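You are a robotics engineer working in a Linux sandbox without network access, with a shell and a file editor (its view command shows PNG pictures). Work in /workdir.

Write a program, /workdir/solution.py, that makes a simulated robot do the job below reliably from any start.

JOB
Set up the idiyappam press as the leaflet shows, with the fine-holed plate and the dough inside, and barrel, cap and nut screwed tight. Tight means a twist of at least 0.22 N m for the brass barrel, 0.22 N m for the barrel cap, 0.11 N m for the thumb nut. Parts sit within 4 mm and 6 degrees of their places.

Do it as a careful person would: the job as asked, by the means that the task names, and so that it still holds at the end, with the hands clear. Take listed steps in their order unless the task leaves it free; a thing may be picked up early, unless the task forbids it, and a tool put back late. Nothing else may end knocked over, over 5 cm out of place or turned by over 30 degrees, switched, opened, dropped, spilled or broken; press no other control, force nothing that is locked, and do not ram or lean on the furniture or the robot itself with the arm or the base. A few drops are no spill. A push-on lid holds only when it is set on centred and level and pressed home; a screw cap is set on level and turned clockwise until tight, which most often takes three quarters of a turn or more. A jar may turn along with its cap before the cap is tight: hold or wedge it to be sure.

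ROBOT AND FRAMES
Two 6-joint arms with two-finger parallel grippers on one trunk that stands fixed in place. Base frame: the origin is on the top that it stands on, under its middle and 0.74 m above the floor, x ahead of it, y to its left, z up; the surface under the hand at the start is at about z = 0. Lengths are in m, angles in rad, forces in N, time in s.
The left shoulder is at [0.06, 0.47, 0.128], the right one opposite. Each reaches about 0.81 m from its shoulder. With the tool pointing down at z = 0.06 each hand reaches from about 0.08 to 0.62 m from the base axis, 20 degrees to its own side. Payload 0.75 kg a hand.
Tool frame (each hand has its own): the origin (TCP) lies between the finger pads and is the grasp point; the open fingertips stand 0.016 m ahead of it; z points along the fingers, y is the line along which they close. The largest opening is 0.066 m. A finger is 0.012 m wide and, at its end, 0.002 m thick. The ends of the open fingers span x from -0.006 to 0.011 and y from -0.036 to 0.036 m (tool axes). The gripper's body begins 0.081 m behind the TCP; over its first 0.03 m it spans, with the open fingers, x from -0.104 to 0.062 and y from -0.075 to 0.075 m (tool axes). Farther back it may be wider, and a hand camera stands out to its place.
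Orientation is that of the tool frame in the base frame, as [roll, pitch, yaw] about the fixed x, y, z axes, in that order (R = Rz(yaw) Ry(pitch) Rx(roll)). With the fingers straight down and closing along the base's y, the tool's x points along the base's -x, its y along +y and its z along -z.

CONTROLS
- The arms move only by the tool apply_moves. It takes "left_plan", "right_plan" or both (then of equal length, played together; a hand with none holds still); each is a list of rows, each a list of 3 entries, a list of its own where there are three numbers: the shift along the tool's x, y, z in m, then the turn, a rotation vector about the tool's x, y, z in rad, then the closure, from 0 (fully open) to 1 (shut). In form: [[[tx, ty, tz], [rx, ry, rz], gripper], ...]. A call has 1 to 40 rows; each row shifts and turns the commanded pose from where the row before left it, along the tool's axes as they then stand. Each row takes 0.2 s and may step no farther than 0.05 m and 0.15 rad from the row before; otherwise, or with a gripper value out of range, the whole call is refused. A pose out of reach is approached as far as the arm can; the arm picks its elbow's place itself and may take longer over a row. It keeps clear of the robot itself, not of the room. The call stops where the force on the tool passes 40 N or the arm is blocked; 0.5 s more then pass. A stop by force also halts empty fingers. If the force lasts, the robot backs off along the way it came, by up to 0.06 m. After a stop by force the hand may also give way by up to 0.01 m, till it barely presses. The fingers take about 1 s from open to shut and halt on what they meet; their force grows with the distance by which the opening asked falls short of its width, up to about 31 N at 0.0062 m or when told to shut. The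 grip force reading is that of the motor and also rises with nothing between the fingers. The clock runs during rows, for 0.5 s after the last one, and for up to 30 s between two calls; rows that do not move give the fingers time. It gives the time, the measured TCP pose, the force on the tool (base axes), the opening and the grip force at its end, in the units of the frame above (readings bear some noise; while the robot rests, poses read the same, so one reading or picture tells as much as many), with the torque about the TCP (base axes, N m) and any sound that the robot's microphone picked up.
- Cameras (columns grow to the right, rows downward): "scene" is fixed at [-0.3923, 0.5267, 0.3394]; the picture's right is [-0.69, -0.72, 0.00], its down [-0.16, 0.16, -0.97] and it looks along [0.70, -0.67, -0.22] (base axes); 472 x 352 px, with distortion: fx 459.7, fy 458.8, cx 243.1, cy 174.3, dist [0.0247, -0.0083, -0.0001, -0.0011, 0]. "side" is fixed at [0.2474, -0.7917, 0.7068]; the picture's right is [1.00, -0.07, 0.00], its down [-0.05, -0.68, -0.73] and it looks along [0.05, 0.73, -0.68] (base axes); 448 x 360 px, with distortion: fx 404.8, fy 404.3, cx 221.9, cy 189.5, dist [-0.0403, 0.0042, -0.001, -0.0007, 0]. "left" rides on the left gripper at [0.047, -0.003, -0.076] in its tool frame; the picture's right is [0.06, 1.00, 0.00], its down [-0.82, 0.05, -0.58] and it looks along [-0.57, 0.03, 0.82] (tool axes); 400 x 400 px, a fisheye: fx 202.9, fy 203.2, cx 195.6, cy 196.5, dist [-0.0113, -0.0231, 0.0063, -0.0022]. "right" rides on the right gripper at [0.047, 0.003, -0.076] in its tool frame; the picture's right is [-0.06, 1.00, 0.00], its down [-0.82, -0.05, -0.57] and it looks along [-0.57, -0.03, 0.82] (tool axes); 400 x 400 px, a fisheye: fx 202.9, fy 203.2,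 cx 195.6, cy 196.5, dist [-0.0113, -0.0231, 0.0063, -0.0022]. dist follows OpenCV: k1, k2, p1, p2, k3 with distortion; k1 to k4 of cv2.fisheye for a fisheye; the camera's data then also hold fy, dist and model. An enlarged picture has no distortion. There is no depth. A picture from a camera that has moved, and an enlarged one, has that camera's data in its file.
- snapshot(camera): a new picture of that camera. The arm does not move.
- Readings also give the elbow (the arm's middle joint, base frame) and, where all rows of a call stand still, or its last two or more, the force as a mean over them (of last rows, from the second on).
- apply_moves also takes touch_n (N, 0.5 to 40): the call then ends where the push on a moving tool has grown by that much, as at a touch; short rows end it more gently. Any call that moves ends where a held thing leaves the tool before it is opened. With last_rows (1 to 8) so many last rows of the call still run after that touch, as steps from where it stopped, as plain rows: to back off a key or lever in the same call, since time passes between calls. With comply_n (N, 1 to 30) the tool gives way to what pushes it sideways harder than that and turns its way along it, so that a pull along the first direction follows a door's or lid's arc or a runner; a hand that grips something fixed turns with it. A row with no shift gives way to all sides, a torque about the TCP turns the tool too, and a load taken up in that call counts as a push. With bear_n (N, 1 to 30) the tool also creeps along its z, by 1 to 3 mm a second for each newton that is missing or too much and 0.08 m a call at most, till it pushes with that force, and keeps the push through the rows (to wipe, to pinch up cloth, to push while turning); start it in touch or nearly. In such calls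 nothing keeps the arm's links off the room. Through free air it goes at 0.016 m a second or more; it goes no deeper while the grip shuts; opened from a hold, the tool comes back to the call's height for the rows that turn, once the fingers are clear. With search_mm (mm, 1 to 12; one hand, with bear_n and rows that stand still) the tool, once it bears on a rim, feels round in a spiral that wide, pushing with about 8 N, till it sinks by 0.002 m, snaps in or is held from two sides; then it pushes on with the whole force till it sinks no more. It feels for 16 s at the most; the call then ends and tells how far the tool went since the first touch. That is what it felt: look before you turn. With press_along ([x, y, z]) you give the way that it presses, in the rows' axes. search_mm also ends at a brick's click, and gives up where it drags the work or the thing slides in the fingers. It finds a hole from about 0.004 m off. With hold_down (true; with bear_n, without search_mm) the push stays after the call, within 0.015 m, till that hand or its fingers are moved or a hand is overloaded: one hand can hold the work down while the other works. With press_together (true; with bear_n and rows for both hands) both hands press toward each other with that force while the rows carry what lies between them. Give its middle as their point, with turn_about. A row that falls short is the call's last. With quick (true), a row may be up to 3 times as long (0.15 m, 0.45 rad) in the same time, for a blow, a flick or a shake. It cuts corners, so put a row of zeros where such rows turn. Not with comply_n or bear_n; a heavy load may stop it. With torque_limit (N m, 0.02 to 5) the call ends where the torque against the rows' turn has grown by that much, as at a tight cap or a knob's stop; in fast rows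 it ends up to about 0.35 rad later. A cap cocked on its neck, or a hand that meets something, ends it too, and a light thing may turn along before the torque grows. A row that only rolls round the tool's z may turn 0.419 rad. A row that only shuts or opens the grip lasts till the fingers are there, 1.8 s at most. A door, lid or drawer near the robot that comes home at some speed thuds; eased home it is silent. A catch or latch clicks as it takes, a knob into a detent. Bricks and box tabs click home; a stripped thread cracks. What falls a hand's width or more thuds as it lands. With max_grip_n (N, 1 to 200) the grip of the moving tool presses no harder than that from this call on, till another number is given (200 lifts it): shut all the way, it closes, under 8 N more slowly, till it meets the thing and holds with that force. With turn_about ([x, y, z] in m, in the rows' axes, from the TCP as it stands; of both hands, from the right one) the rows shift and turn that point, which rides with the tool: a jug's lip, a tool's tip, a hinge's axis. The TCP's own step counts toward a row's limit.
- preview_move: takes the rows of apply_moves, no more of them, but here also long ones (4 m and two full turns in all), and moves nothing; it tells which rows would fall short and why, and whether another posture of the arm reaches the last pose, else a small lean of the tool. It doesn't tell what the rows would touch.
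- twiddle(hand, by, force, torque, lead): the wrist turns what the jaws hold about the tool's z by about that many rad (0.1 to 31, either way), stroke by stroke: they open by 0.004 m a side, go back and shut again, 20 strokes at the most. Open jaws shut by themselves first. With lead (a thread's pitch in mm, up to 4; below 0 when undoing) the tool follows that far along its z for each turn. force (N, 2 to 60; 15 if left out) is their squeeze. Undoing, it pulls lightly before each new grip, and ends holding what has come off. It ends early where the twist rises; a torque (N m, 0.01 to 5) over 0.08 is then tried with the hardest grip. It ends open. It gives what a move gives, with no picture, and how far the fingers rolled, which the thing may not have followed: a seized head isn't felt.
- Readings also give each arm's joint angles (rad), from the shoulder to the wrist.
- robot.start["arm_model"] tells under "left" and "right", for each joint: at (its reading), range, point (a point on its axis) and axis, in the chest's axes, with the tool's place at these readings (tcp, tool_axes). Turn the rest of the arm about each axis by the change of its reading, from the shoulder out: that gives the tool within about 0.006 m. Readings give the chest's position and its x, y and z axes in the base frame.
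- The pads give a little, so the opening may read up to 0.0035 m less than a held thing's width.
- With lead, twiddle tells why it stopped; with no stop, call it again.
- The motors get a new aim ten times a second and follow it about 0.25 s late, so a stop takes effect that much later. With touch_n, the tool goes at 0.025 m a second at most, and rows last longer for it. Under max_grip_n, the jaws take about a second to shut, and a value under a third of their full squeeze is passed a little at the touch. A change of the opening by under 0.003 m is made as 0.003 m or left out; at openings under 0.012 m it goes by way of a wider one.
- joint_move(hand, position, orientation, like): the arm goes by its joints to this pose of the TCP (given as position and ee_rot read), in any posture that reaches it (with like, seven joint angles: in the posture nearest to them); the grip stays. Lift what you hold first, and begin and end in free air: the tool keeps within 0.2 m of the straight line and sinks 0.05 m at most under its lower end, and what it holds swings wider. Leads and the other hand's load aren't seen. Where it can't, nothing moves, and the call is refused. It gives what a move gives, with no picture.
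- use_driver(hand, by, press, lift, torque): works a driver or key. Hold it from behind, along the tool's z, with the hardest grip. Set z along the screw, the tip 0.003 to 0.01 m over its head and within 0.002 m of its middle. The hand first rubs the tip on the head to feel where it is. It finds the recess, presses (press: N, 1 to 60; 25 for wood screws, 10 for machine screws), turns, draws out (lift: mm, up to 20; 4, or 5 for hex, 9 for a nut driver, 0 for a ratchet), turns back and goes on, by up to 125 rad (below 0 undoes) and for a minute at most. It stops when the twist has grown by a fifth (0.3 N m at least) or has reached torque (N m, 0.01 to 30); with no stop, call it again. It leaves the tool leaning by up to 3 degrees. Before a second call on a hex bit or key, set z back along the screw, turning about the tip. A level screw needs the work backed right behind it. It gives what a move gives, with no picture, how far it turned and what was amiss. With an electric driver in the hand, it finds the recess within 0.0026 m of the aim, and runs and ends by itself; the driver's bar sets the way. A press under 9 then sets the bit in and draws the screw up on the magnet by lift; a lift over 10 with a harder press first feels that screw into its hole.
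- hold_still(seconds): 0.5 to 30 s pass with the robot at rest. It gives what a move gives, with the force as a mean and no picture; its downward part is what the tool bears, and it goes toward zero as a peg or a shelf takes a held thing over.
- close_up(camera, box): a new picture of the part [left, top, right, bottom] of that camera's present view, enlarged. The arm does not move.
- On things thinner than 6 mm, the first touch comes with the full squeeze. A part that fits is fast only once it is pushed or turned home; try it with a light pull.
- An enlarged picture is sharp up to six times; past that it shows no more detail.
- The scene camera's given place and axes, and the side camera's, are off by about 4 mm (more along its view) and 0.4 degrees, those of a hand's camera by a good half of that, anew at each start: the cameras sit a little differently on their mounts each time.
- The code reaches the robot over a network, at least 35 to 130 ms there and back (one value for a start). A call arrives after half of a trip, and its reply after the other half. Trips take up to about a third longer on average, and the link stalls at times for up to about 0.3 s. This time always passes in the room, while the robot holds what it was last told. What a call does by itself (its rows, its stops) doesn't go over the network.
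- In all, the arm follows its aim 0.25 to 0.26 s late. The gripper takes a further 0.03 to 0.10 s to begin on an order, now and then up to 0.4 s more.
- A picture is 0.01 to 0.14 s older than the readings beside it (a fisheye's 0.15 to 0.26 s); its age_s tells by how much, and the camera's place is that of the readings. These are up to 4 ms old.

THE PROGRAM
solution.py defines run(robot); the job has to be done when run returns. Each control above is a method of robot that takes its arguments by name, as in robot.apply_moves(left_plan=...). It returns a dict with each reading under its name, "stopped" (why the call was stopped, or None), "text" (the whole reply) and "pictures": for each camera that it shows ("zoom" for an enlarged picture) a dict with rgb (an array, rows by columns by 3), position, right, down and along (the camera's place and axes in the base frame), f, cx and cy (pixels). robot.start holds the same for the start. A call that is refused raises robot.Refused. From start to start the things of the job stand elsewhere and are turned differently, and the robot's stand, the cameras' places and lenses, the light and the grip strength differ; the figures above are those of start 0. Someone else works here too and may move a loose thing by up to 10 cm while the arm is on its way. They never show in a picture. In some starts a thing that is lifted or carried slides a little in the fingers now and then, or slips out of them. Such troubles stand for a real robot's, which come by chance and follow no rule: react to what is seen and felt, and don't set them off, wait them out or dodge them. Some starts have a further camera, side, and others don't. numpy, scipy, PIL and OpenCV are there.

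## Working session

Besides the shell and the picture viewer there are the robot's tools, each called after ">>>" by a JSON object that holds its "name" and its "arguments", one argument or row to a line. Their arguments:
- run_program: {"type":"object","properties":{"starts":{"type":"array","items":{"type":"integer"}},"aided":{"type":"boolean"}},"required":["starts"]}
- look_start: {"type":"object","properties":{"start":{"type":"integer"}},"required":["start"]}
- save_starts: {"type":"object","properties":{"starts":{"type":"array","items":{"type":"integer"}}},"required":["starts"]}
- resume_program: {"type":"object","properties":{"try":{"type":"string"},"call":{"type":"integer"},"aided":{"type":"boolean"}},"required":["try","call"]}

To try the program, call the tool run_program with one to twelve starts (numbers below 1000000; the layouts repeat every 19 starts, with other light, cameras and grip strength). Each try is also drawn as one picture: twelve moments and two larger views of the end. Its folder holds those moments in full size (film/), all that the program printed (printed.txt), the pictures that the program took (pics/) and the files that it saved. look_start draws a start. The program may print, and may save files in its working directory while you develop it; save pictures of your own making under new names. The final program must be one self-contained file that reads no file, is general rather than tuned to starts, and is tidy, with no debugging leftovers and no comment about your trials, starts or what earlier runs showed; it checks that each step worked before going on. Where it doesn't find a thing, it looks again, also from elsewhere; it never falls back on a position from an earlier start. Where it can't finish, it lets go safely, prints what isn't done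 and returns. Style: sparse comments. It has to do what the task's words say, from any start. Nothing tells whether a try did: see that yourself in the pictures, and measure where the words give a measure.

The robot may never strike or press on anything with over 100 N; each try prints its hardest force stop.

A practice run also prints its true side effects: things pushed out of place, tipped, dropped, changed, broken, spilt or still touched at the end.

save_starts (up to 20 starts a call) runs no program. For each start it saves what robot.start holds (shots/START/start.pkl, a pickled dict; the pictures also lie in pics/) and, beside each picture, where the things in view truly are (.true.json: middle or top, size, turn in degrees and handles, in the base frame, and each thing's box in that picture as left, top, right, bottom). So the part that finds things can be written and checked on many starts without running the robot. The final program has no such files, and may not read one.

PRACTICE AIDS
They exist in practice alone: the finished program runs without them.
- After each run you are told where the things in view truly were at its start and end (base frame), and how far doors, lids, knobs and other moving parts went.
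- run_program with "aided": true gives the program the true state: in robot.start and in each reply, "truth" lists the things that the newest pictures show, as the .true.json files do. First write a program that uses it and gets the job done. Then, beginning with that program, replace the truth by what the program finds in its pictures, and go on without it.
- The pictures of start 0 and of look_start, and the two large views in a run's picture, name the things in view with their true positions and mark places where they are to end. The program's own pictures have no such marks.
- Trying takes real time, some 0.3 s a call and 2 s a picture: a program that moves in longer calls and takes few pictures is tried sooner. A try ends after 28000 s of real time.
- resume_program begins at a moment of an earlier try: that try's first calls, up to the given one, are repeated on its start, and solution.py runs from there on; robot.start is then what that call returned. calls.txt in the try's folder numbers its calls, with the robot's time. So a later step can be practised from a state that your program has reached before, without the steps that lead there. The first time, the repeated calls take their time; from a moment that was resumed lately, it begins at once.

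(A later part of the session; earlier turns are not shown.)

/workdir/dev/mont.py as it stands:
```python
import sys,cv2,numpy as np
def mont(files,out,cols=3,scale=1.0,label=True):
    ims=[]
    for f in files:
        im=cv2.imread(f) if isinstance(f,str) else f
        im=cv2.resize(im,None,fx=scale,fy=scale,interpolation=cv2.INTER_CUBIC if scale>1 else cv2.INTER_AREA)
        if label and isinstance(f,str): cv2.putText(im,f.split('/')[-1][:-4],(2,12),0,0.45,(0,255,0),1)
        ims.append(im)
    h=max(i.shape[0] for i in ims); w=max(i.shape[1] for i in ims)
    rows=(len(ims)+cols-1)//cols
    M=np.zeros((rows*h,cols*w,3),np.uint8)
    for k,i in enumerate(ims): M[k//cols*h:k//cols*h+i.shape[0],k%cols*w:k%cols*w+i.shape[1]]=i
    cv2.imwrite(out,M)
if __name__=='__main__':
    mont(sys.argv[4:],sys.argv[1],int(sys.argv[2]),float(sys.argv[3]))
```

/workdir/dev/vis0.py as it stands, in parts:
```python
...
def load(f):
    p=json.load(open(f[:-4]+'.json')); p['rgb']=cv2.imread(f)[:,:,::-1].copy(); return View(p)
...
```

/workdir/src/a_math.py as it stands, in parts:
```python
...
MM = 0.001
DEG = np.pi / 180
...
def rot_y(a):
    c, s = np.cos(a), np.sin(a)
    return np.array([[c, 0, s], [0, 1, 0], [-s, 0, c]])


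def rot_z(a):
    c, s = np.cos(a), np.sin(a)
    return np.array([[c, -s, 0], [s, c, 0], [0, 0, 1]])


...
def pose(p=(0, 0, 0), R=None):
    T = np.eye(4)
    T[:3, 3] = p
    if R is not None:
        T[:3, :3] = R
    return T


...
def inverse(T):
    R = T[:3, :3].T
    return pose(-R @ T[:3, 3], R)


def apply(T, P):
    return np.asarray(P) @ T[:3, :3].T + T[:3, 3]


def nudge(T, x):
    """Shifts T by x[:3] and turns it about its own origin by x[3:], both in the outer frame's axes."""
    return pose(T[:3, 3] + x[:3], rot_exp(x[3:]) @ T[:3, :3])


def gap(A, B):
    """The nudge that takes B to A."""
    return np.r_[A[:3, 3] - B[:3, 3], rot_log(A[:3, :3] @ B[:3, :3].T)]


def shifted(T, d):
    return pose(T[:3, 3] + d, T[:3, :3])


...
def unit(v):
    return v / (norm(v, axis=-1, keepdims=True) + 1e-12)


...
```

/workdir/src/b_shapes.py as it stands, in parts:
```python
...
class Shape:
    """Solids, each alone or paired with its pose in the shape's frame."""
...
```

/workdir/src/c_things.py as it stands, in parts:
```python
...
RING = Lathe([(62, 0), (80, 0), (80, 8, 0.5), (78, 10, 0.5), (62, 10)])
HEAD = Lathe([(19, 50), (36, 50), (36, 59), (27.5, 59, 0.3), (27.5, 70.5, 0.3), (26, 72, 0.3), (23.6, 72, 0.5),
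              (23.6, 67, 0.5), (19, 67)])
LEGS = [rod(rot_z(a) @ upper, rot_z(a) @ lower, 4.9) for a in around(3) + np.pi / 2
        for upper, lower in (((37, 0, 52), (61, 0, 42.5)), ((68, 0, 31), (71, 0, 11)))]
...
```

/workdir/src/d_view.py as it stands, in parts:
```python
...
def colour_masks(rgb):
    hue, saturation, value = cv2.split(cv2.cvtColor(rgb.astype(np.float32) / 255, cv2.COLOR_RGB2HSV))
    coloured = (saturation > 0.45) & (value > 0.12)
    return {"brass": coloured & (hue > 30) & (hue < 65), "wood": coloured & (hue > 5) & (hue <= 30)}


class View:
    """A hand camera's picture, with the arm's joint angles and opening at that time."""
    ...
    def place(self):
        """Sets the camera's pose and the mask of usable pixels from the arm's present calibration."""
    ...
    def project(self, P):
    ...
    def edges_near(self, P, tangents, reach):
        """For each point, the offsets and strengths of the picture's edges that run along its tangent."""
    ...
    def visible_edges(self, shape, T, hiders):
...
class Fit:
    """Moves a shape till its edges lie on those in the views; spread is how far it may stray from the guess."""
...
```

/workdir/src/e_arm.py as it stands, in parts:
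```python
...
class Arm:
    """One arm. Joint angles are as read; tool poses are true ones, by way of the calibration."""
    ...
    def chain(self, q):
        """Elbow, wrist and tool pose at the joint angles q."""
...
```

>>> {"name": "run_program", "arguments": {
  "starts": [20,22,23,24,26,29,30,34,37],
  "aided": true
}}

```text
start 20: the program ran to its end; ended at 103 s after 60 calls; force stops 0; side effects: none; picture: runs/011_start20/film.png
truly, at the start (base frame, m): press stand middle [0.233, 0.105, 0.036], turned -73.0 degrees; fine-holed plate middle [0.404, 0.346, 0.026], turned -96.0 degrees; dough roll middle [0.285, 0.378, 0.027], turned -96.0 degrees; brass plunger middle [0.461, 0.099, 0.053], turned -152.0 degrees; cross handle middle [0.54, -0.328, 0.008], turned 70.0 degrees; brass barrel middle [0.515, 0.313, 0.029], turned 51.0 degrees; barrel cap middle [0.238, -0.411, 0.012], turned -152.0 degrees; thumb nut middle [0.289, -0.076, 0.01], turned 165.0 degrees; slotted plate middle [0.397, 0.266, 0.026], turned -66.0 degrees; plate rest middle [0.404, 0.346, 0.011], turned -96.0 degrees; leaflet middle [0.625, -0.017, 0.133], turned -95.0 degrees; steel saucer middle [0.285, 0.378, 0.006], turned -96.0 degrees; star plate middle [0.412, 0.425, 0.026], turned -96.0 degrees
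truly, at the end (base frame, m): press stand middle [0.233, 0.105, 0.036], turned -73.0 degrees; fine-holed plate middle [0.404, 0.346, 0.026], turned -96.0 degrees; dough roll middle [0.285, 0.378, 0.027], turned -96.0 degrees; brass plunger middle [0.461, 0.099, 0.053], turned -152.0 degrees; cross handle middle [0.54, -0.328, 0.008], turned 70.0 degrees; brass barrel middle [0.515, 0.313, 0.029], turned 51.0 degrees; barrel cap middle [0.238, -0.411, 0.012], turned -152.0 degrees; thumb nut middle [0.289, -0.076, 0.01], turned 165.0 degrees; star plate middle [0.412, 0.425, 0.026], turned -96.0 degrees; steel saucer middle [0.285, 0.378, 0.006], turned -96.0 degrees; plate rest middle [0.404, 0.346, 0.011], turned -96.0 degrees; slotted plate middle [0.397, 0.266, 0.026], turned -66.0 degrees; steel canister middle [0.69, 0.62, 0.068], turned -76.0 degrees

start 22: the program ran to its end; ended at 96 s after 60 calls; force stops 0; side effects: none; picture: runs/011_start22/film.png
truly, at the start (base frame, m): press stand middle [0.181, 0.004, 0.036], turned 160.0 degrees; fine-holed plate middle [0.307, 0.287, 0.026], turned -88.0 degrees; dough roll middle [0.16, 0.316, 0.027], turned -105.0 degrees; brass plunger middle [0.048, -0.143, 0.053], turned 7.0 degrees; cross handle middle [0.183, -0.249, 0.008], turned 179.0 degrees; brass barrel middle [0.361, 0.04, 0.029], turned -73.0 degrees; barrel cap middle [0.454, -0.296, 0.012], turned 75.0 degrees; thumb nut middle [0.129, -0.158, 0.01], turned -92.0 degrees; slotted plate middle [0.31, 0.207, 0.026], turned -58.0 degrees; leaflet middle [0.563, 0.057, 0.133], turned -90.0 degrees; plate rest middle [0.307, 0.287, 0.011], turned -88.0 degrees; star plate middle [0.305, 0.367, 0.026], turned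 -88.0 degrees; steel saucer middle [0.16, 0.316, 0.006], turned -105.0 degrees
truly, at the end (base frame, m): press stand middle [0.181, 0.004, 0.036], turned 160.0 degrees; fine-holed plate middle [0.307, 0.287, 0.026], turned -88.0 degrees; dough roll middle [0.16, 0.316, 0.027], turned -105.0 degrees; brass plunger middle [0.048, -0.143, 0.053], turned 7.0 degrees; cross handle middle [0.183, -0.249, 0.008], turned 179.0 degrees; brass barrel middle [0.361, 0.04, 0.029], turned -73.0 degrees; barrel cap middle [0.454, -0.296, 0.012], turned 75.0 degrees; thumb nut middle [0.129, -0.158, 0.01], turned -92.0 degrees; star plate middle [0.305, 0.367, 0.026], turned -88.0 degrees; plate rest middle [0.307, 0.287, 0.011], turned -88.0 degrees; steel saucer middle [0.16, 0.316, 0.006], turned -105.0 degrees; steel canister middle [0.59, 0.62, 0.068], turned -76.0 degrees; slotted plate middle [0.31, 0.207, 0.026], turned -58.0 degrees

start 23: the program ran to its end; ended at 98 s after 60 calls; force stops 0; side effects: none; picture: runs/011_start23/film.png
truly, at the start (base frame, m): press stand middle [0.234, 0.031, 0.036], turned 131.0 degrees; fine-holed plate middle [0.366, 0.3, 0.026], turned -93.0 degrees; dough roll middle [0.247, 0.365, 0.027], turned -91.0 degrees; brass plunger middle [0.121, -0.147, 0.053], turned 55.0 degrees; cross handle middle [0.186, -0.241, 0.008], turned -150.0 degrees; brass barrel middle [0.073, 0.209, 0.04], turned -71.0 degrees; barrel cap middle [0.366, -0.195, 0.012], turned 124.0 degrees; thumb nut middle [0.085, -0.069, 0.01], turned 110.0 degrees; slotted plate middle [0.361, 0.22, 0.026], turned -63.0 degrees; leaflet middle [0.546, -0.04, 0.133], turned -94.0 degrees; plate rest middle [0.366, 0.3, 0.011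], turned -93.0 degrees; star plate middle [0.37, 0.38, 0.026], turned -93.0 degrees; steel saucer middle [0.247, 0.365, 0.006], turned -91.0 degrees
truly, at the end (base frame, m): press stand middle [0.234, 0.031, 0.036], turned 131.0 degrees; fine-holed plate middle [0.366, 0.3, 0.026], turned -93.0 degrees; dough roll middle [0.247, 0.365, 0.027], turned -91.0 degrees; brass plunger middle [0.121, -0.147, 0.053], turned 55.0 degrees; cross handle middle [0.186, -0.241, 0.008], turned -150.0 degrees; brass barrel middle [0.073, 0.209, 0.04], turned -71.0 degrees; barrel cap middle [0.366, -0.195, 0.012], turned 124.0 degrees; thumb nut middle [0.085, -0.069, 0.01], turned 110.0 degrees; star plate middle [0.37, 0.38, 0.026], turned -93.0 degrees; steel saucer middle [0.247, 0.365, 0.006], turned -91.0 degrees; plate rest middle [0.366, 0.3, 0.011], turned -93.0 degrees; steel canister middle [0.59, 0.62, 0.068], turned -76.0 degrees; slotted plate middle [0.361, 0.22, 0.026], turned -63.0 degrees

start 24: the program ran to its end; ended at 98 s after 60 calls; force stops 0; side effects: none; picture: runs/011_start24/film.png
truly, at the start (base frame, m): press stand middle [0.188, 0.008, 0.036], turned 114.0 degrees; fine-holed plate middle [0.35, 0.253, 0.026], turned -92.0 degrees; dough roll middle [0.074, 0.281, 0.027], turned -120.0 degrees; brass plunger middle [0.206, -0.243, 0.053], turned -116.0 degrees; cross handle middle [0.338, -0.206, 0.008], turned 82.0 degrees; brass barrel middle [0.228, 0.213, 0.029], turned 169.0 degrees; barrel cap middle [0.123, -0.202, 0.012], turned -44.0 degrees; thumb nut middle [0.355, -0.057, 0.01], turned 155.0 degrees; slotted plate middle [0.347, 0.173, 0.026], turned -62.0 degrees; leaflet middle [0.523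, -0.032, 0.133], turned -96.0 degrees; plate rest middle [0.35, 0.253, 0.011], turned -92.0 degrees; star plate middle [0.353, 0.333, 0.026], turned -92.0 degrees; steel saucer middle [0.074, 0.281, 0.006], turned -120.0 degrees
truly, at the end (base frame, m): press stand middle [0.188, 0.008, 0.036], turned 114.0 degrees; fine-holed plate middle [0.35, 0.253, 0.026], turned -92.0 degrees; dough roll middle [0.074, 0.281, 0.027], turned -120.0 degrees; brass plunger middle [0.206, -0.243, 0.053], turned -116.0 degrees; cross handle middle [0.338, -0.206, 0.008], turned 82.0 degrees; brass barrel middle [0.228, 0.213, 0.029], turned 169.0 degrees; barrel cap middle [0.123, -0.202, 0.012], turned -44.0 degrees; thumb nut middle [0.355, -0.057, 0.01], turned 155.0 degrees; star plate middle [0.353, 0.333, 0.026], turned -92.0 degrees; plate rest middle [0.35, 0.253, 0.011], turned -92.0 degrees; steel canister middle [0.59, 0.62, 0.068], turned -76.0 degrees; slotted plate middle [0.347, 0.173, 0.026], turned -62.0 degrees; steel saucer middle [0.074, 0.281, 0.006], turned -120.0 degrees

start 26: the program ran to its end; ended at 99 s after 60 calls; force stops 0; side effects: none; picture: runs/011_start26/film.png
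truly, at the start (base frame, m): press stand middle [0.16, -0.055, 0.036], turned -97.0 degrees; fine-holed plate middle [0.319, 0.229, 0.026], turned -90.0 degrees; dough roll middle [0.175, 0.282, 0.027], turned -60.0 degrees; brass plunger middle [0.226, -0.235, 0.053], turned -1.0 degrees; cross handle middle [0.315, -0.368, 0.008], turned -18.0 degrees; brass barrel middle [0.166, 0.106, 0.029], turned 108.0 degrees; barrel cap middle [0.12, -0.225, 0.012], turned -154.0 degrees; thumb nut middle [0.301, 0.024, 0.01], turned -8.0 degrees; slotted plate middle [0.319, 0.149, 0.026], turned -60.0 degrees; plate rest middle [0.319, 0.229, 0.011], turned -90.0 degrees; leaflet middle [0.53, -0.175, 0.133], turned -95.0 degrees; star plate middle [0.32, 0.309, 0.026], turned -90.0 degrees; steel saucer middle [0.175, 0.282, 0.006], turned -60.0 degrees
truly, at the end (base frame, m): press stand middle [0.16, -0.055, 0.036], turned -97.0 degrees; fine-holed plate middle [0.319, 0.229, 0.026], turned -90.0 degrees; dough roll middle [0.175, 0.282, 0.027], turned -60.0 degrees; brass plunger middle [0.226, -0.235, 0.053], turned -1.0 degrees; cross handle middle [0.315, -0.368, 0.008], turned -18.0 degrees; brass barrel middle [0.166, 0.106, 0.029], turned 108.0 degrees; barrel cap middle [0.12, -0.225, 0.012], turned -154.0 degrees; thumb nut middle [0.301, 0.024, 0.01], turned -8.0 degrees; star plate middle [0.32, 0.309, 0.026], turned -90.0 degrees; steel canister middle [0.59, 0.52, 0.068], turned -76.0 degrees; steel saucer middle [0.175, 0.282, 0.006], turned -60.0 degrees; plate rest middle [0.319, 0.229, 0.011], turned -90.0 degrees; slotted plate middle [0.319, 0.149, 0.026], turned -60.0 degrees; leaflet middle [0.53, -0.175, 0.133], turned -95.0 degrees

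start 29: the program ran to its end; ended at 99 s after 60 calls; force stops 0; side effects: none; picture: runs/011_start29/film.png
truly, at the start (base frame, m): press stand middle [0.229, -0.106, 0.036], turned -178.0 degrees; fine-holed plate middle [0.279, 0.178, 0.026], turned -90.0 degrees; dough roll middle [0.059, 0.225, 0.027], turned -61.0 degrees; brass plunger middle [0.035, -0.298, 0.053], turned 178.0 degrees; cross handle middle [0.217, -0.359, 0.008], turned -175.0 degrees; brass barrel middle [0.11, 0.077, 0.029], turned -167.0 degrees; barrel cap middle [0.074, -0.127, 0.012], turned 30.0 degrees; thumb nut middle [0.261, -0.271, 0.01], turned 148.0 degrees; steel canister middle [0.54, 0.52, 0.068], turned -76.0 degrees; star plate middle [0.279, 0.258, 0.026], turned -90.0 degrees; plate rest middle [0.279, 0.178, 0.011], turned -90.0 degrees
truly, at the end (base frame, m): press stand middle [0.229, -0.106, 0.036], turned -178.0 degrees; fine-holed plate middle [0.279, 0.178, 0.026], turned -90.0 degrees; dough roll middle [0.059, 0.225, 0.027], turned -61.0 degrees; brass plunger middle [0.035, -0.298, 0.053], turned 178.0 degrees; cross handle middle [0.217, -0.359, 0.008], turned -175.0 degrees; brass barrel middle [0.11, 0.077, 0.029], turned -167.0 degrees; barrel cap middle [0.074, -0.127, 0.012], turned 30.0 degrees; thumb nut middle [0.261, -0.271, 0.01], turned 148.0 degrees; steel canister middle [0.54, 0.52, 0.068], turned -76.0 degrees; star plate middle [0.279, 0.258, 0.026], turned -90.0 degrees; plate rest middle [0.279, 0.178, 0.011], turned -90.0 degrees; steel saucer middle [0.059, 0.225, 0.006], turned -61.0 degrees

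start 30: the program ran to its end; ended at 101 s after 60 calls; force stops 0; side effects: none; picture: runs/011_start30/film.png
truly, at the start (base frame, m): press stand middle [0.199, 0.04, 0.036], turned -77.0 degrees; fine-holed plate middle [0.354, 0.24, 0.026], turned -94.0 degrees; dough roll middle [0.159, 0.341, 0.027], turned -84.0 degrees; brass plunger middle [0.143, -0.321, 0.053], turned -7.0 degrees; cross handle middle [0.334, -0.183, 0.008], turned -3.0 degrees; brass barrel middle [0.229, 0.203, 0.029], turned 162.0 degrees; barrel cap middle [0.153, -0.124, 0.012], turned 37.0 degrees; thumb nut middle [0.23, -0.13, 0.01], turned -14.0 degrees; slotted plate middle [0.348, 0.161, 0.026], turned -64.0 degrees; leaflet middle [0.524, 0.072, 0.133], turned -84.0 degrees; plate rest middle [0.354, 0.24, 0.011], turned -94.0 degrees; star plate middle [0.359, 0.32, 0.026], turned -94.0 degrees; steel saucer middle [0.159, 0.341, 0.006], turned -84.0 degrees
truly, at the end (base frame, m): press stand middle [0.199, 0.04, 0.036], turned -77.0 degrees; fine-holed plate middle [0.354, 0.24, 0.026], turned -94.0 degrees; dough roll middle [0.159, 0.341, 0.027], turned -84.0 degrees; brass plunger middle [0.143, -0.321, 0.053], turned -7.0 degrees; cross handle middle [0.334, -0.183, 0.008], turned -3.0 degrees; brass barrel middle [0.229, 0.203, 0.029], turned 162.0 degrees; barrel cap middle [0.153, -0.124, 0.012], turned 37.0 degrees; thumb nut middle [0.23, -0.13, 0.01], turned -14.0 degrees; star plate middle [0.359, 0.32, 0.026], turned -94.0 degrees; steel saucer middle [0.159, 0.341, 0.006], turned -84.0 degrees; steel canister middle [0.59, 0.62, 0.068], turned -76.0 degrees; plate rest middle [0.354, 0.24, 0.011], turned -94.0 degrees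; slotted plate middle [0.348, 0.161, 0.026], turned -64.0 degrees

start 34: the program ran to its end; ended at 95 s after 60 calls; force stops 0; side effects: none; picture: runs/011_start34/film.png
truly, at the start (base frame, m): press stand middle [0.186, -0.031, 0.036], turned 105.0 degrees; fine-holed plate middle [0.292, 0.232, 0.026], turned -105.0 degrees; dough roll middle [0.102, 0.309, 0.027], turned -110.0 degrees; brass plunger middle [0.185, -0.215, 0.053], turned 27.0 degrees; cross handle middle [0.258, -0.302, 0.008], turned 99.0 degrees; brass barrel middle [0.124, 0.122, 0.029], turned -6.0 degrees; barrel cap middle [0.08, -0.259, 0.012], turned -73.0 degrees; thumb nut middle [-0.005, -0.356, 0.01], turned 56.0 degrees; steel canister middle [0.54, 0.57, 0.068], turned -76.0 degrees; star plate middle [0.313, 0.309, 0.026], turned -105.0 degrees; plate rest middle [0.292, 0.232, 0.011], turned -105.0 degrees; leaflet middle [0.495, -0.085, 0.133], turned -92.0 degrees; slotted plate middle [0.272, 0.154, 0.026], turned -75.0 degrees; steel saucer middle [0.102, 0.309, 0.006], turned -110.0 degrees
truly, at the end (base frame, m): press stand middle [0.186, -0.031, 0.036], turned 105.0 degrees; fine-holed plate middle [0.292, 0.232, 0.026], turned -105.0 degrees; dough roll middle [0.102, 0.309, 0.027], turned -110.0 degrees; brass plunger middle [0.185, -0.215, 0.053], turned 27.0 degrees; cross handle middle [0.258, -0.302, 0.008], turned 99.0 degrees; brass barrel middle [0.124, 0.122, 0.029], turned -6.0 degrees; barrel cap middle [0.08, -0.259, 0.012], turned -73.0 degrees; thumb nut middle [-0.005, -0.356, 0.01], turned 56.0 degrees; star plate middle [0.313, 0.309, 0.026], turned -105.0 degrees; steel canister middle [0.54, 0.57, 0.068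], turned -76.0 degrees; plate rest middle [0.292, 0.232, 0.011], turned -105.0 degrees; steel saucer middle [0.102, 0.309, 0.006], turned -110.0 degrees; slotted plate middle [0.272, 0.154, 0.026], turned -75.0 degrees

start 37: the program ran to its end; ended at 103 s after 61 calls; force stops 0; side effects: none; picture: runs/011_start37/film.png
truly, at the start (base frame, m): press stand middle [0.39, -0.024, 0.036], turned -55.0 degrees; fine-holed plate middle [0.434, 0.297, 0.026], turned -89.0 degrees; dough roll middle [0.277, 0.319, 0.027], turned -111.0 degrees; brass plunger middle [0.158, -0.037, 0.053], turned 67.0 degrees; cross handle middle [0.394, -0.316, 0.008], turned 89.0 degrees; brass barrel middle [0.261, 0.197, 0.029], turned -164.0 degrees; barrel cap middle [0.192, -0.242, 0.012], turned 115.0 degrees; thumb nut middle [0.467, -0.172, 0.01], turned -89.0 degrees; slotted plate middle [0.435, 0.217, 0.026], turned -59.0 degrees; leaflet middle [0.641, -0.019, 0.133], turned -86.0 degrees; plate rest middle [0.434, 0.297, 0.011], turned -89.0 degrees; steel saucer middle [0.277, 0.319, 0.006], turned -111.0 degrees; star plate middle [0.433, 0.377, 0.026], turned -89.0 degrees
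truly, at the end (base frame, m): press stand middle [0.39, -0.024, 0.036], turned -55.0 degrees; fine-holed plate middle [0.434, 0.297, 0.026], turned -89.0 degrees; dough roll middle [0.277, 0.319, 0.027], turned -111.0 degrees; brass plunger middle [0.158, -0.037, 0.053], turned 67.0 degrees; cross handle middle [0.394, -0.316, 0.008], turned 89.0 degrees; brass barrel middle [0.261, 0.197, 0.029], turned -164.0 degrees; barrel cap middle [0.192, -0.242, 0.012], turned 115.0 degrees; thumb nut middle [0.467, -0.172, 0.01], turned -89.0 degrees; star plate middle [0.433, 0.377, 0.026], turned -89.0 degrees; steel saucer middle [0.277, 0.319, 0.006], turned -111.0 degrees; plate rest middle [0.434, 0.297, 0.011], turned -89.0 degrees; slotted plate middle [0.435, 0.217, 0.026], turned -59.0 degrees; steel canister middle [0.69, 0.62, 0.068], turned -76.0 degrees
```

```bash
cd /workdir && cat > dev/off.py <<'E'
import sys,glob,pickle,json,time; sys.path.insert(0,'/workdir/dev')
for _f in sorted(glob.glob('/workdir/src/*.py')): exec(compile(open(_f).read(),_f,'exec'))
from mont import mont
np.set_printoptions(suppress=True,linewidth=200,precision=2)
SURVEYS=['010_start19']+sorted(f.split('/')[-1] for f in glob.glob('/workdir/runs/011_*'))
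def pic(run,p): return dict(p,rgb=cv2.imread(f'/workdir/runs/{run}/pics/'+p['file'])[:,:,::-1].copy())
class Fake:
    def __init__(s,run):
        s.log=pickle.load(open(f'/workdir/runs/{run}/log.pkl','rb')); s.start=dict(s.log[0][2]); s.start['pictures']={c:pic(run,p) for c,p in s.start['pictures'].items()}
def survey(run):
    rb=Fake(run); A={h:Arm(rb,h) for h in('left','right')}; rec,truth=pickle.load(open(f'/workdir/runs/{run}/rec.pkl','rb')); V={}
    for h,kind,q,w,p in rec:
        a=A[h]; a.q=q; a.width=w; V.setdefault(kind,[]).append(View(pic(run,list(p.values())[0]),a))
    return rb,A,V,truth
def true_pose(t):
    T=pose(t['centre'],rot_z(t['yaw']*DEG)@rot_y((t.get('tilt') or 0)*DEG)); return T@pose((0,0,-t['size'][2]/2))
def draw(v,items,k=2,mask=True):
    im=v.rgb[:,:,::-1].copy()
    if mask:
        e=cv2.morphologyEx(v.free.astype(np.uint8),cv2.MORPH_GRADIENT,np.ones((2,2),np.uint8))>0; im[e]=(0,200,0)
    im=cv2.resize(im,None,fx=k,fy=k,interpolation=cv2.INTER_CUBIC)
    for shape,T in items:
        X=v.visible_edges(shape,T,[])[0]
        for u in v.project(apply(T,X)):
            u=np.round((u+0.5)*k-0.5).astype(int); im[u[1],u[0]]=(255,0,255); im[u[1],u[0]+1]=(255,255,0)
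    return im
E
cat > dev/t14.py <<'E'
exec(open('/workdir/dev/off.py').read())
S=Shape(RING,HEAD,*LEGS); out={}; ims=[]
for run in SURVEYS:
    rb,A,V,truth=survey(run); W0=true_pose(truth['press stand']); obs=[]
    for v in V['stand']:
        f=max((Fit([v],S,shifted(W0,[dx,dy,0]),[0.02]*3+[0.1]*3,blurs=(12,8,5,3,1.5,1,0.8)) for dx,dy in((0,0),(0.01,0.01),(-0.01,0.01),(0.01,-0.01),(-0.01,-0.01))),key=lambda f:f.quality)
        if f.quality>0.55: obs.append((v,inverse(v.T)@f.T,f))
        if run==SURVEYS[0] and len(ims)<4: ims.append(draw(v,[(S,f.T)],1))
    M0={h:a.mount.copy() for h,a in A.items()}
    def res(x,raw=False):
        W=nudge(W0,np.r_[x[24:26],0,0,0,x[26]]); R=[]
        for v,C,f in obs:
            y=x[:12] if v.arm.side=='left' else x[12:24]
            e=gap(v.arm.chain(v.q+y[:6])[2]@nudge(M0[v.arm.side],y[6:])@C,W)
            R.append(e if raw else np.linalg.solve(np.linalg.cholesky(np.linalg.inv(f.information)*4+np.diag([0.0003**2]*3+[0.002**2]*3)),e))
        return np.array(R) if raw else np.r_[np.concatenate(R),x[:24]/np.tile([0.012,0.012,0.012,0.02,0.03,0.05]+[0.003]*3+[0.005]*3,2)]
    s=least_squares(res,np.zeros(27),loss='soft_l1',x_scale=0.01); x=s.x; e=res(x,True)
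    print(run,len(obs),'q',np.round(np.mean([o[2].quality for o in obs]),2),'rms',np.sqrt((e**2).mean(0))*([1e3]*3+[57]*3),'stand err',x[24:]*[1e3,1e3,57])
    for k,h in enumerate(A):
        y=x[12*k:12*k+12]; print('    ',h,y[:6]/DEG,y[6:9]*1e3,y[9:]/DEG); out[run,h]=(y[:6],nudge(M0[h],y[6:]),M0[h])
pickle.dump(out,open('/workdir/dev/cal011.pkl','wb'))
rb,A,V,truth=survey(SURVEYS[0]); ims+=[draw(v,[],1) for v in V['fingers']]+[draw(v,[],1) for v in V['survey'][1:5]]
mont(ims,'/tmp/m.png',4,1)
E
time python3 dev/t14.py
```

```text
010_start19 16 q 0.74 rms [0.17 0.15 0.28 0.23 0.2  0.14] stand err [ 0.78 -0.43  0.41]
     left [ 0.12  0.27  0.16 -0.55 -0.53 -1.9 ] [-4.44 -0.36  2.36] [0.24 0.02 0.02]
     right [ 0.14  0.08  0.38 -0.55 -1.03 -3.03] [ 2.26  0.41 -2.11] [-0.34 -0.03 -0.02]
011_start20 14 q 0.7 rms [0.26 0.19 0.33 0.15 0.14 0.11] stand err [ 1.78  2.55 -0.07]
     left [ 1.4   0.37 -0.16 -4.16 -0.71  2.29] [ 0.95 -0.42  0.7 ] [-0.1  -0.03 -0.02]
     right [ 0.94  0.22 -0.63 -1.36 -1.1   1.76] [1.24 0.07 1.15] [-0.05  0.1   0.01]
011_start22 16 q 0.71 rms [0.19 0.19 0.18 0.16 0.13 0.13] stand err [ 2.12 -1.08 -0.81]
     left [ 0.36  0.17 -0.21  0.27 -1.44  2.44] [-1.02  0.02 -2.7 ] [ 0.03  0.24 -0.02]
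     right [-1.16  0.13 -0.16  1.33  1.3  -0.53] [-0.47  4.35 -2.25] [ 0.01  0.02 -0.02]
011_start23 15 q 0.71 rms [0.31 0.16 0.25 0.1  0.18 0.12] stand err [-4.52  0.95  0.89]
     left [ 0.48  0.38  0.24 -2.51  1.77  0.22] [ 3.15 -1.21 -1.09] [ 0.1  -0.05  0.01]
     right [ 1.93  0.17 -0.14 -3.42 -0.59 -3.15] [ 2.73 -0.7   0.13] [ 0.06  0.13 -0.02]
011_start24 10 q 0.72 rms [0.33 0.27 0.57 0.52 0.77 0.11] stand err [ 8.71 -1.06  0.5 ]
     left [-2.51 -0.21  0.13  5.61 -1.08 -5.06] [-0.45  0.11 -1.58] [ 0.04 -0.04  0.02]
     right [-1.43 -0.22 -0.18  4.32 -1.83 -0.94] [-2.94 -1.96 -1.69] [-0.11  0.11  0.  ]
011_start26 16 q 0.71 rms [0.28 0.22 0.26 0.09 0.15 0.09] stand err [ 2.7  -1.01 -0.59]
     left [ 0.15  0.67 -0.53  0.03 -0.64  2.71] [-1.76  0.86  1.76] [ 0.08  0.06 -0.03]
     right [-0.5   0.33 -0.01 -0.24  0.16  1.86] [ 3.06  1.24 -3.15] [ 0.04 -0.04  0.01]
011_start29 16 q 0.71 rms [0.22 0.19 0.17 0.08 0.07 0.13] stand err [0.91 0.41 0.43]
     left [-0.03  0.09 -0.1  -0.02 -0.16 -5.01] [ 1.46 -0.96  1.78] [-0.16  0.34  0.03]
     right [ 0.64  0.36 -0.27 -1.43 -0.41  0.85] [ 1.3   0.21 -2.58] [-0.43 -0.36  0.01]
011_start30 16 q 0.69 rms [0.33 0.19 0.26 0.11 0.15 0.13] stand err [ 0.19  1.65 -0.03]
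     left [ 0.89  0.22  0.12 -2.24 -0.75 -4.23] [-0.42  2.12  1.71] [-0.01  0.06  0.01]
     right [ 0.5   0.29 -0.15 -0.93 -0.35 -1.81] [ 1.04 -1.12  4.2 ] [ 0.17 -0.26 -0.01]
011_start34 16 q 0.72 rms [0.28 0.19 0.22 0.18 0.21 0.13] stand err [-0.61  3.28 -0.31]
     left [ 0.15  0.24  0.4  -1.88  0.5   0.8 ] [-3.72 -0.09  1.2 ] [-0.09 -0.05 -0.01]
     right [ 0.17 -0.13 -0.31  1.59 -0.74  2.  ] [-0.68  0.79  0.75] [0.13 0.16 0.01]
011_start37 16 q 0.73 rms [0.24 0.17 0.23 0.14 0.15 0.08] stand err [-0.55  1.55  0.35]
     left [-0.73 -0.09  0.08  0.98  1.2   0.83] [ 1.72 -3.94 -1.92] [-0.05  0.15  0.01]
     right [ 1.59  0.08 -0.11 -2.66 -1.26 -1.68] [-1.13 -3.44 -0.11] [0.09 0.06 0.  ]
real	1m33.636s
user	1m36.074s
sys	0m0.720s
```

View /tmp/m.png

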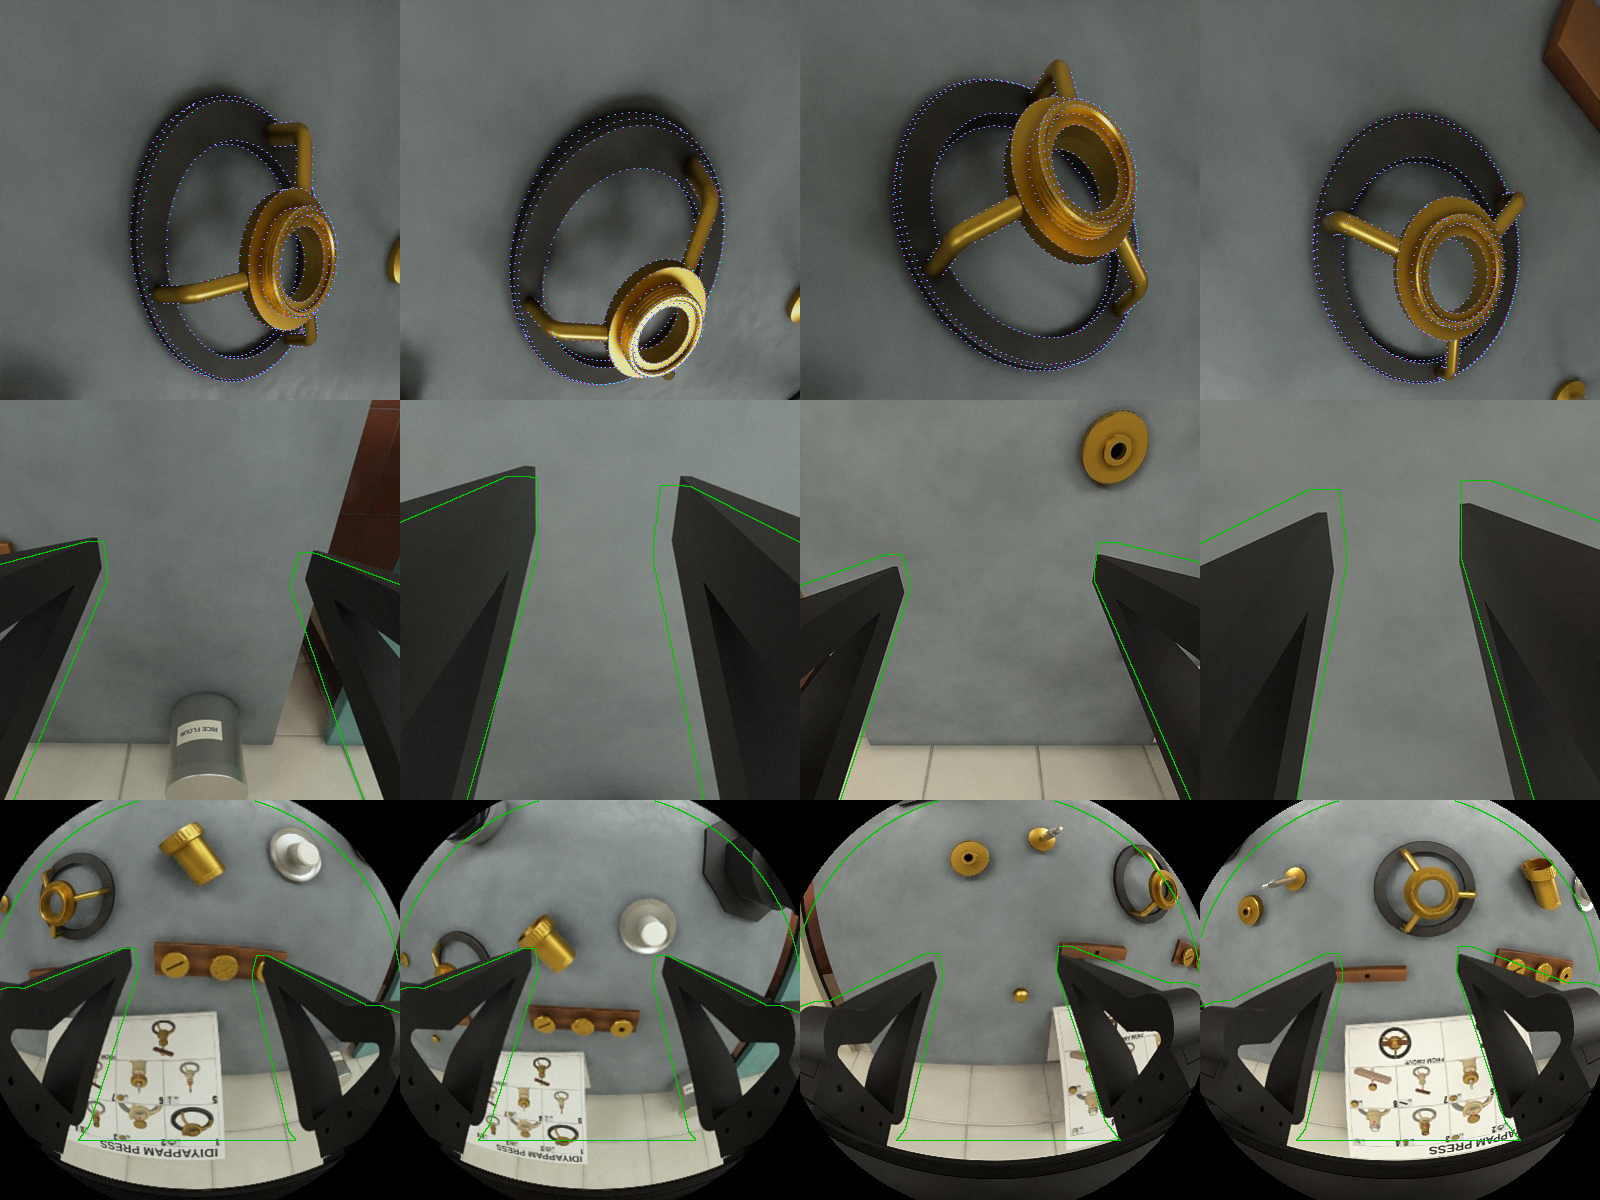

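```bash
cd /workdir && cat > dev/t15.py <<'E'
exec(open('/workdir/dev/off.py').read())
cal=pickle.load(open('/workdir/dev/cal011.pkl','rb'))
H=[]
for run in SURVEYS:
    rb,A,V,truth=survey(run)
    for h,a in A.items():
        a.offsets,a.mount,M0=cal[run,h]; vs=[v for v in V['fingers'] if v.arm is a]
        for v in vs: v.place()
        H.append((run,h,vs))
P0=np.array([(9.2,-0.15,16),(-0.7,-0.2,16),(9.0,1.4,16),(-13,4.3,-10),(14.5,10,-10)])*MM
SEG=[(0,1),(0,2),(1,3),(2,4)]; N=[12,3,20,20]
def pts(P,w):
    X=np.concatenate([P[a]+np.linspace(0.12,0.88,n)[:,None]*(P[b]-P[a]) for (a,b),n in zip(SEG,N)])+[0,w/2,0]
    T=np.concatenate([np.tile(unit(P[b]-P[a]),(n,1)) for (a,b),n in zip(SEG,N)])
    return np.r_[X,X*[1,-1,1]],np.r_[T,T*[1,-1,1]]
x=np.zeros(15+6*len(H))
for blur in(12,8,5,3,2,1.5,1):
    P=P0+x[:15].reshape(5,3); D=[]
    for i,(run,h,vs) in enumerate(H):
        for v in vs:
            X,T=pts(P,v.width); F=v.tool@nudge(np.eye(4),x[15+6*i:21+6*i]); W=apply(F,X); uv=v.project(W); ok=((uv>5)&(uv<395)).all(1)
            uv,n,off,st=v.edges_near(W,T@F[:3,:3].T,int(2.5*blur+2)); k=np.argmax(st*np.exp(-0.5*(off/blur/1.5)**2),1); j=np.arange(len(k))
            D.append((i,v,uv+n*off[j,k][:,None],n,ok&(st[j,k]>0.3)))
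    def res(x,raw=False):
        P=P0+x[:15].reshape(5,3); R=[]
        for i,v,uv,n,ok in D:
            R.append((((v.project(apply(v.tool@nudge(np.eye(4),x[15+6*i:21+6*i]),pts(P,v.width)[0]))-uv)*n).sum(1)*ok)/blur)
        if raw: return np.array(R)*blur
        return np.r_[np.concatenate(R),x[:15]/np.array([3,3,3,3,3,3,3,3,3,5,5,0.1,5,5,0.1])/MM,x[15:]/np.tile([0.001]*3+[0.003]*3,len(H))]
    x=least_squares(res,x,loss='soft_l1',x_scale=0.001,max_nfev=6).x
print(np.round((P0+x[:15].reshape(5,3))/MM,2)); r=res(x,True); print('median |r|',np.median(np.abs(r)),np.mean(np.abs(r)>2))
Y=x[15:].reshape(-1,6)*([1e3]*3+[57]*3)
for (run,h,vs),y in zip(H,Y): print(run,h,y)
print(Y.std(0),[v.width for v in H[0][2]])
E
time python3 dev/t15.py
```

```text
[[  8.52  -0.06  15.87]
 [ -1.29  -0.15  15.62]
 [  8.37   1.53  16.29]
 [-10.61   2.46 -10.  ]
 [ 13.71  12.91 -10.  ]]
median |r| 0.16995981777942054 0.0009090909090909091
010_start19 left [ 0.14  0.33  0.06  0.21 -0.05  0.1 ]
010_start19 right [-0.37 -0.33  0.38 -0.06  0.02  0.05]
011_start20 left [-0.11  0.25  0.14  0.1   0.   -0.04]
011_start20 right [-0.29 -0.14  0.66  0.11  0.03 -0.07]
011_start22 left [-0.21 -0.12 -0.41  0.03  0.04  0.09]
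011_start22 right [-0.4  -0.01 -0.26 -0.05  0.03  0.01]
011_start23 left [ 0.78  0.4  -0.3   0.1  -0.13  0.16]
011_start23 right [ 0.13 -0.21  1.44  0.02 -0.01 -0.03]
011_start24 left [-0.32 -0.26 -0.41  0.08  0.04  0.31]
011_start24 right [ 0.13  0.41 -1.88 -0.03  0.09 -0.06]
011_start26 left [-0.14  0.09 -0.28  0.16 -0.01  0.06]
011_start26 right [ 0.13 -0.15 -0.46 -0.01 -0.01 -0.09]
011_start29 left [-0.03  0.11 -0.26  0.03 -0.02  0.33]
011_start29 right [-0.01 -0.03  0.04  0.02 -0.01  0.1 ]
011_start30 left [ 0.3   0.26 -0.18  0.14 -0.05  0.11]
011_start30 right [ 0.49 -0.36  0.96 -0.03 -0.01  0.15]
011_start34 left [ 0.47  0.11 -0.59  0.14 -0.07 -0.01]
011_start34 right [-0.39 -0.27  0.66  0.07  0.05 -0.22]
011_start37 left [-0.21 -0.01  0.31  0.03 -0.01  0.09]
011_start37 right [-0.09  0.71  0.18  0.19  0.05 -0.12]
[0.32 0.28 0.67 0.08 0.05 0.13] [0.066, 0.0203]
real	0m27.260s
user	0m33.749s
sys	0m0.333s
```

```bash
cd /workdir && cat > dev/t16.py <<'E'
exec(open('/workdir/dev/off.py').read())
cal=pickle.load(open('/workdir/dev/cal011.pkl','rb')); ims=[]
for run in SURVEYS:
    rb,A,V,truth=survey(run); v=V['survey'][2]
    m=colour_masks(v.rgb); hsv=cv2.cvtColor(v.rgb.astype(np.float32)/255,cv2.COLOR_RGB2HSV)
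    L=v.lab[...,0]; tab=np.median(L[v.free&(np.indices(L.shape)[0]<200)]); pale=(L>tab+18)&(hsv[...,1]<0.3)
    o=np.zeros_like(v.rgb)+60; o[m['brass']]=(0,220,255); o[m['wood']]=(0,0,200); o[pale]=255; o[~v.free]//=3
    ims+=[v.rgb[:300,:,::-1],o[:300]]; print(run,round(tab),end='; ')
cv2.imwrite('/tmp/m.png',np.vstack([np.hstack(ims[i:i+4]) for i in range(0,20,4)]))
E
python3 dev/t16.py
```

```text
010_start19 54; 011_start20 59; 011_start22 50; 011_start23 45; 011_start24 51; 011_start26 65; 011_start29 48; 011_start30 49; 011_start34 49; 011_start37 58; 
```

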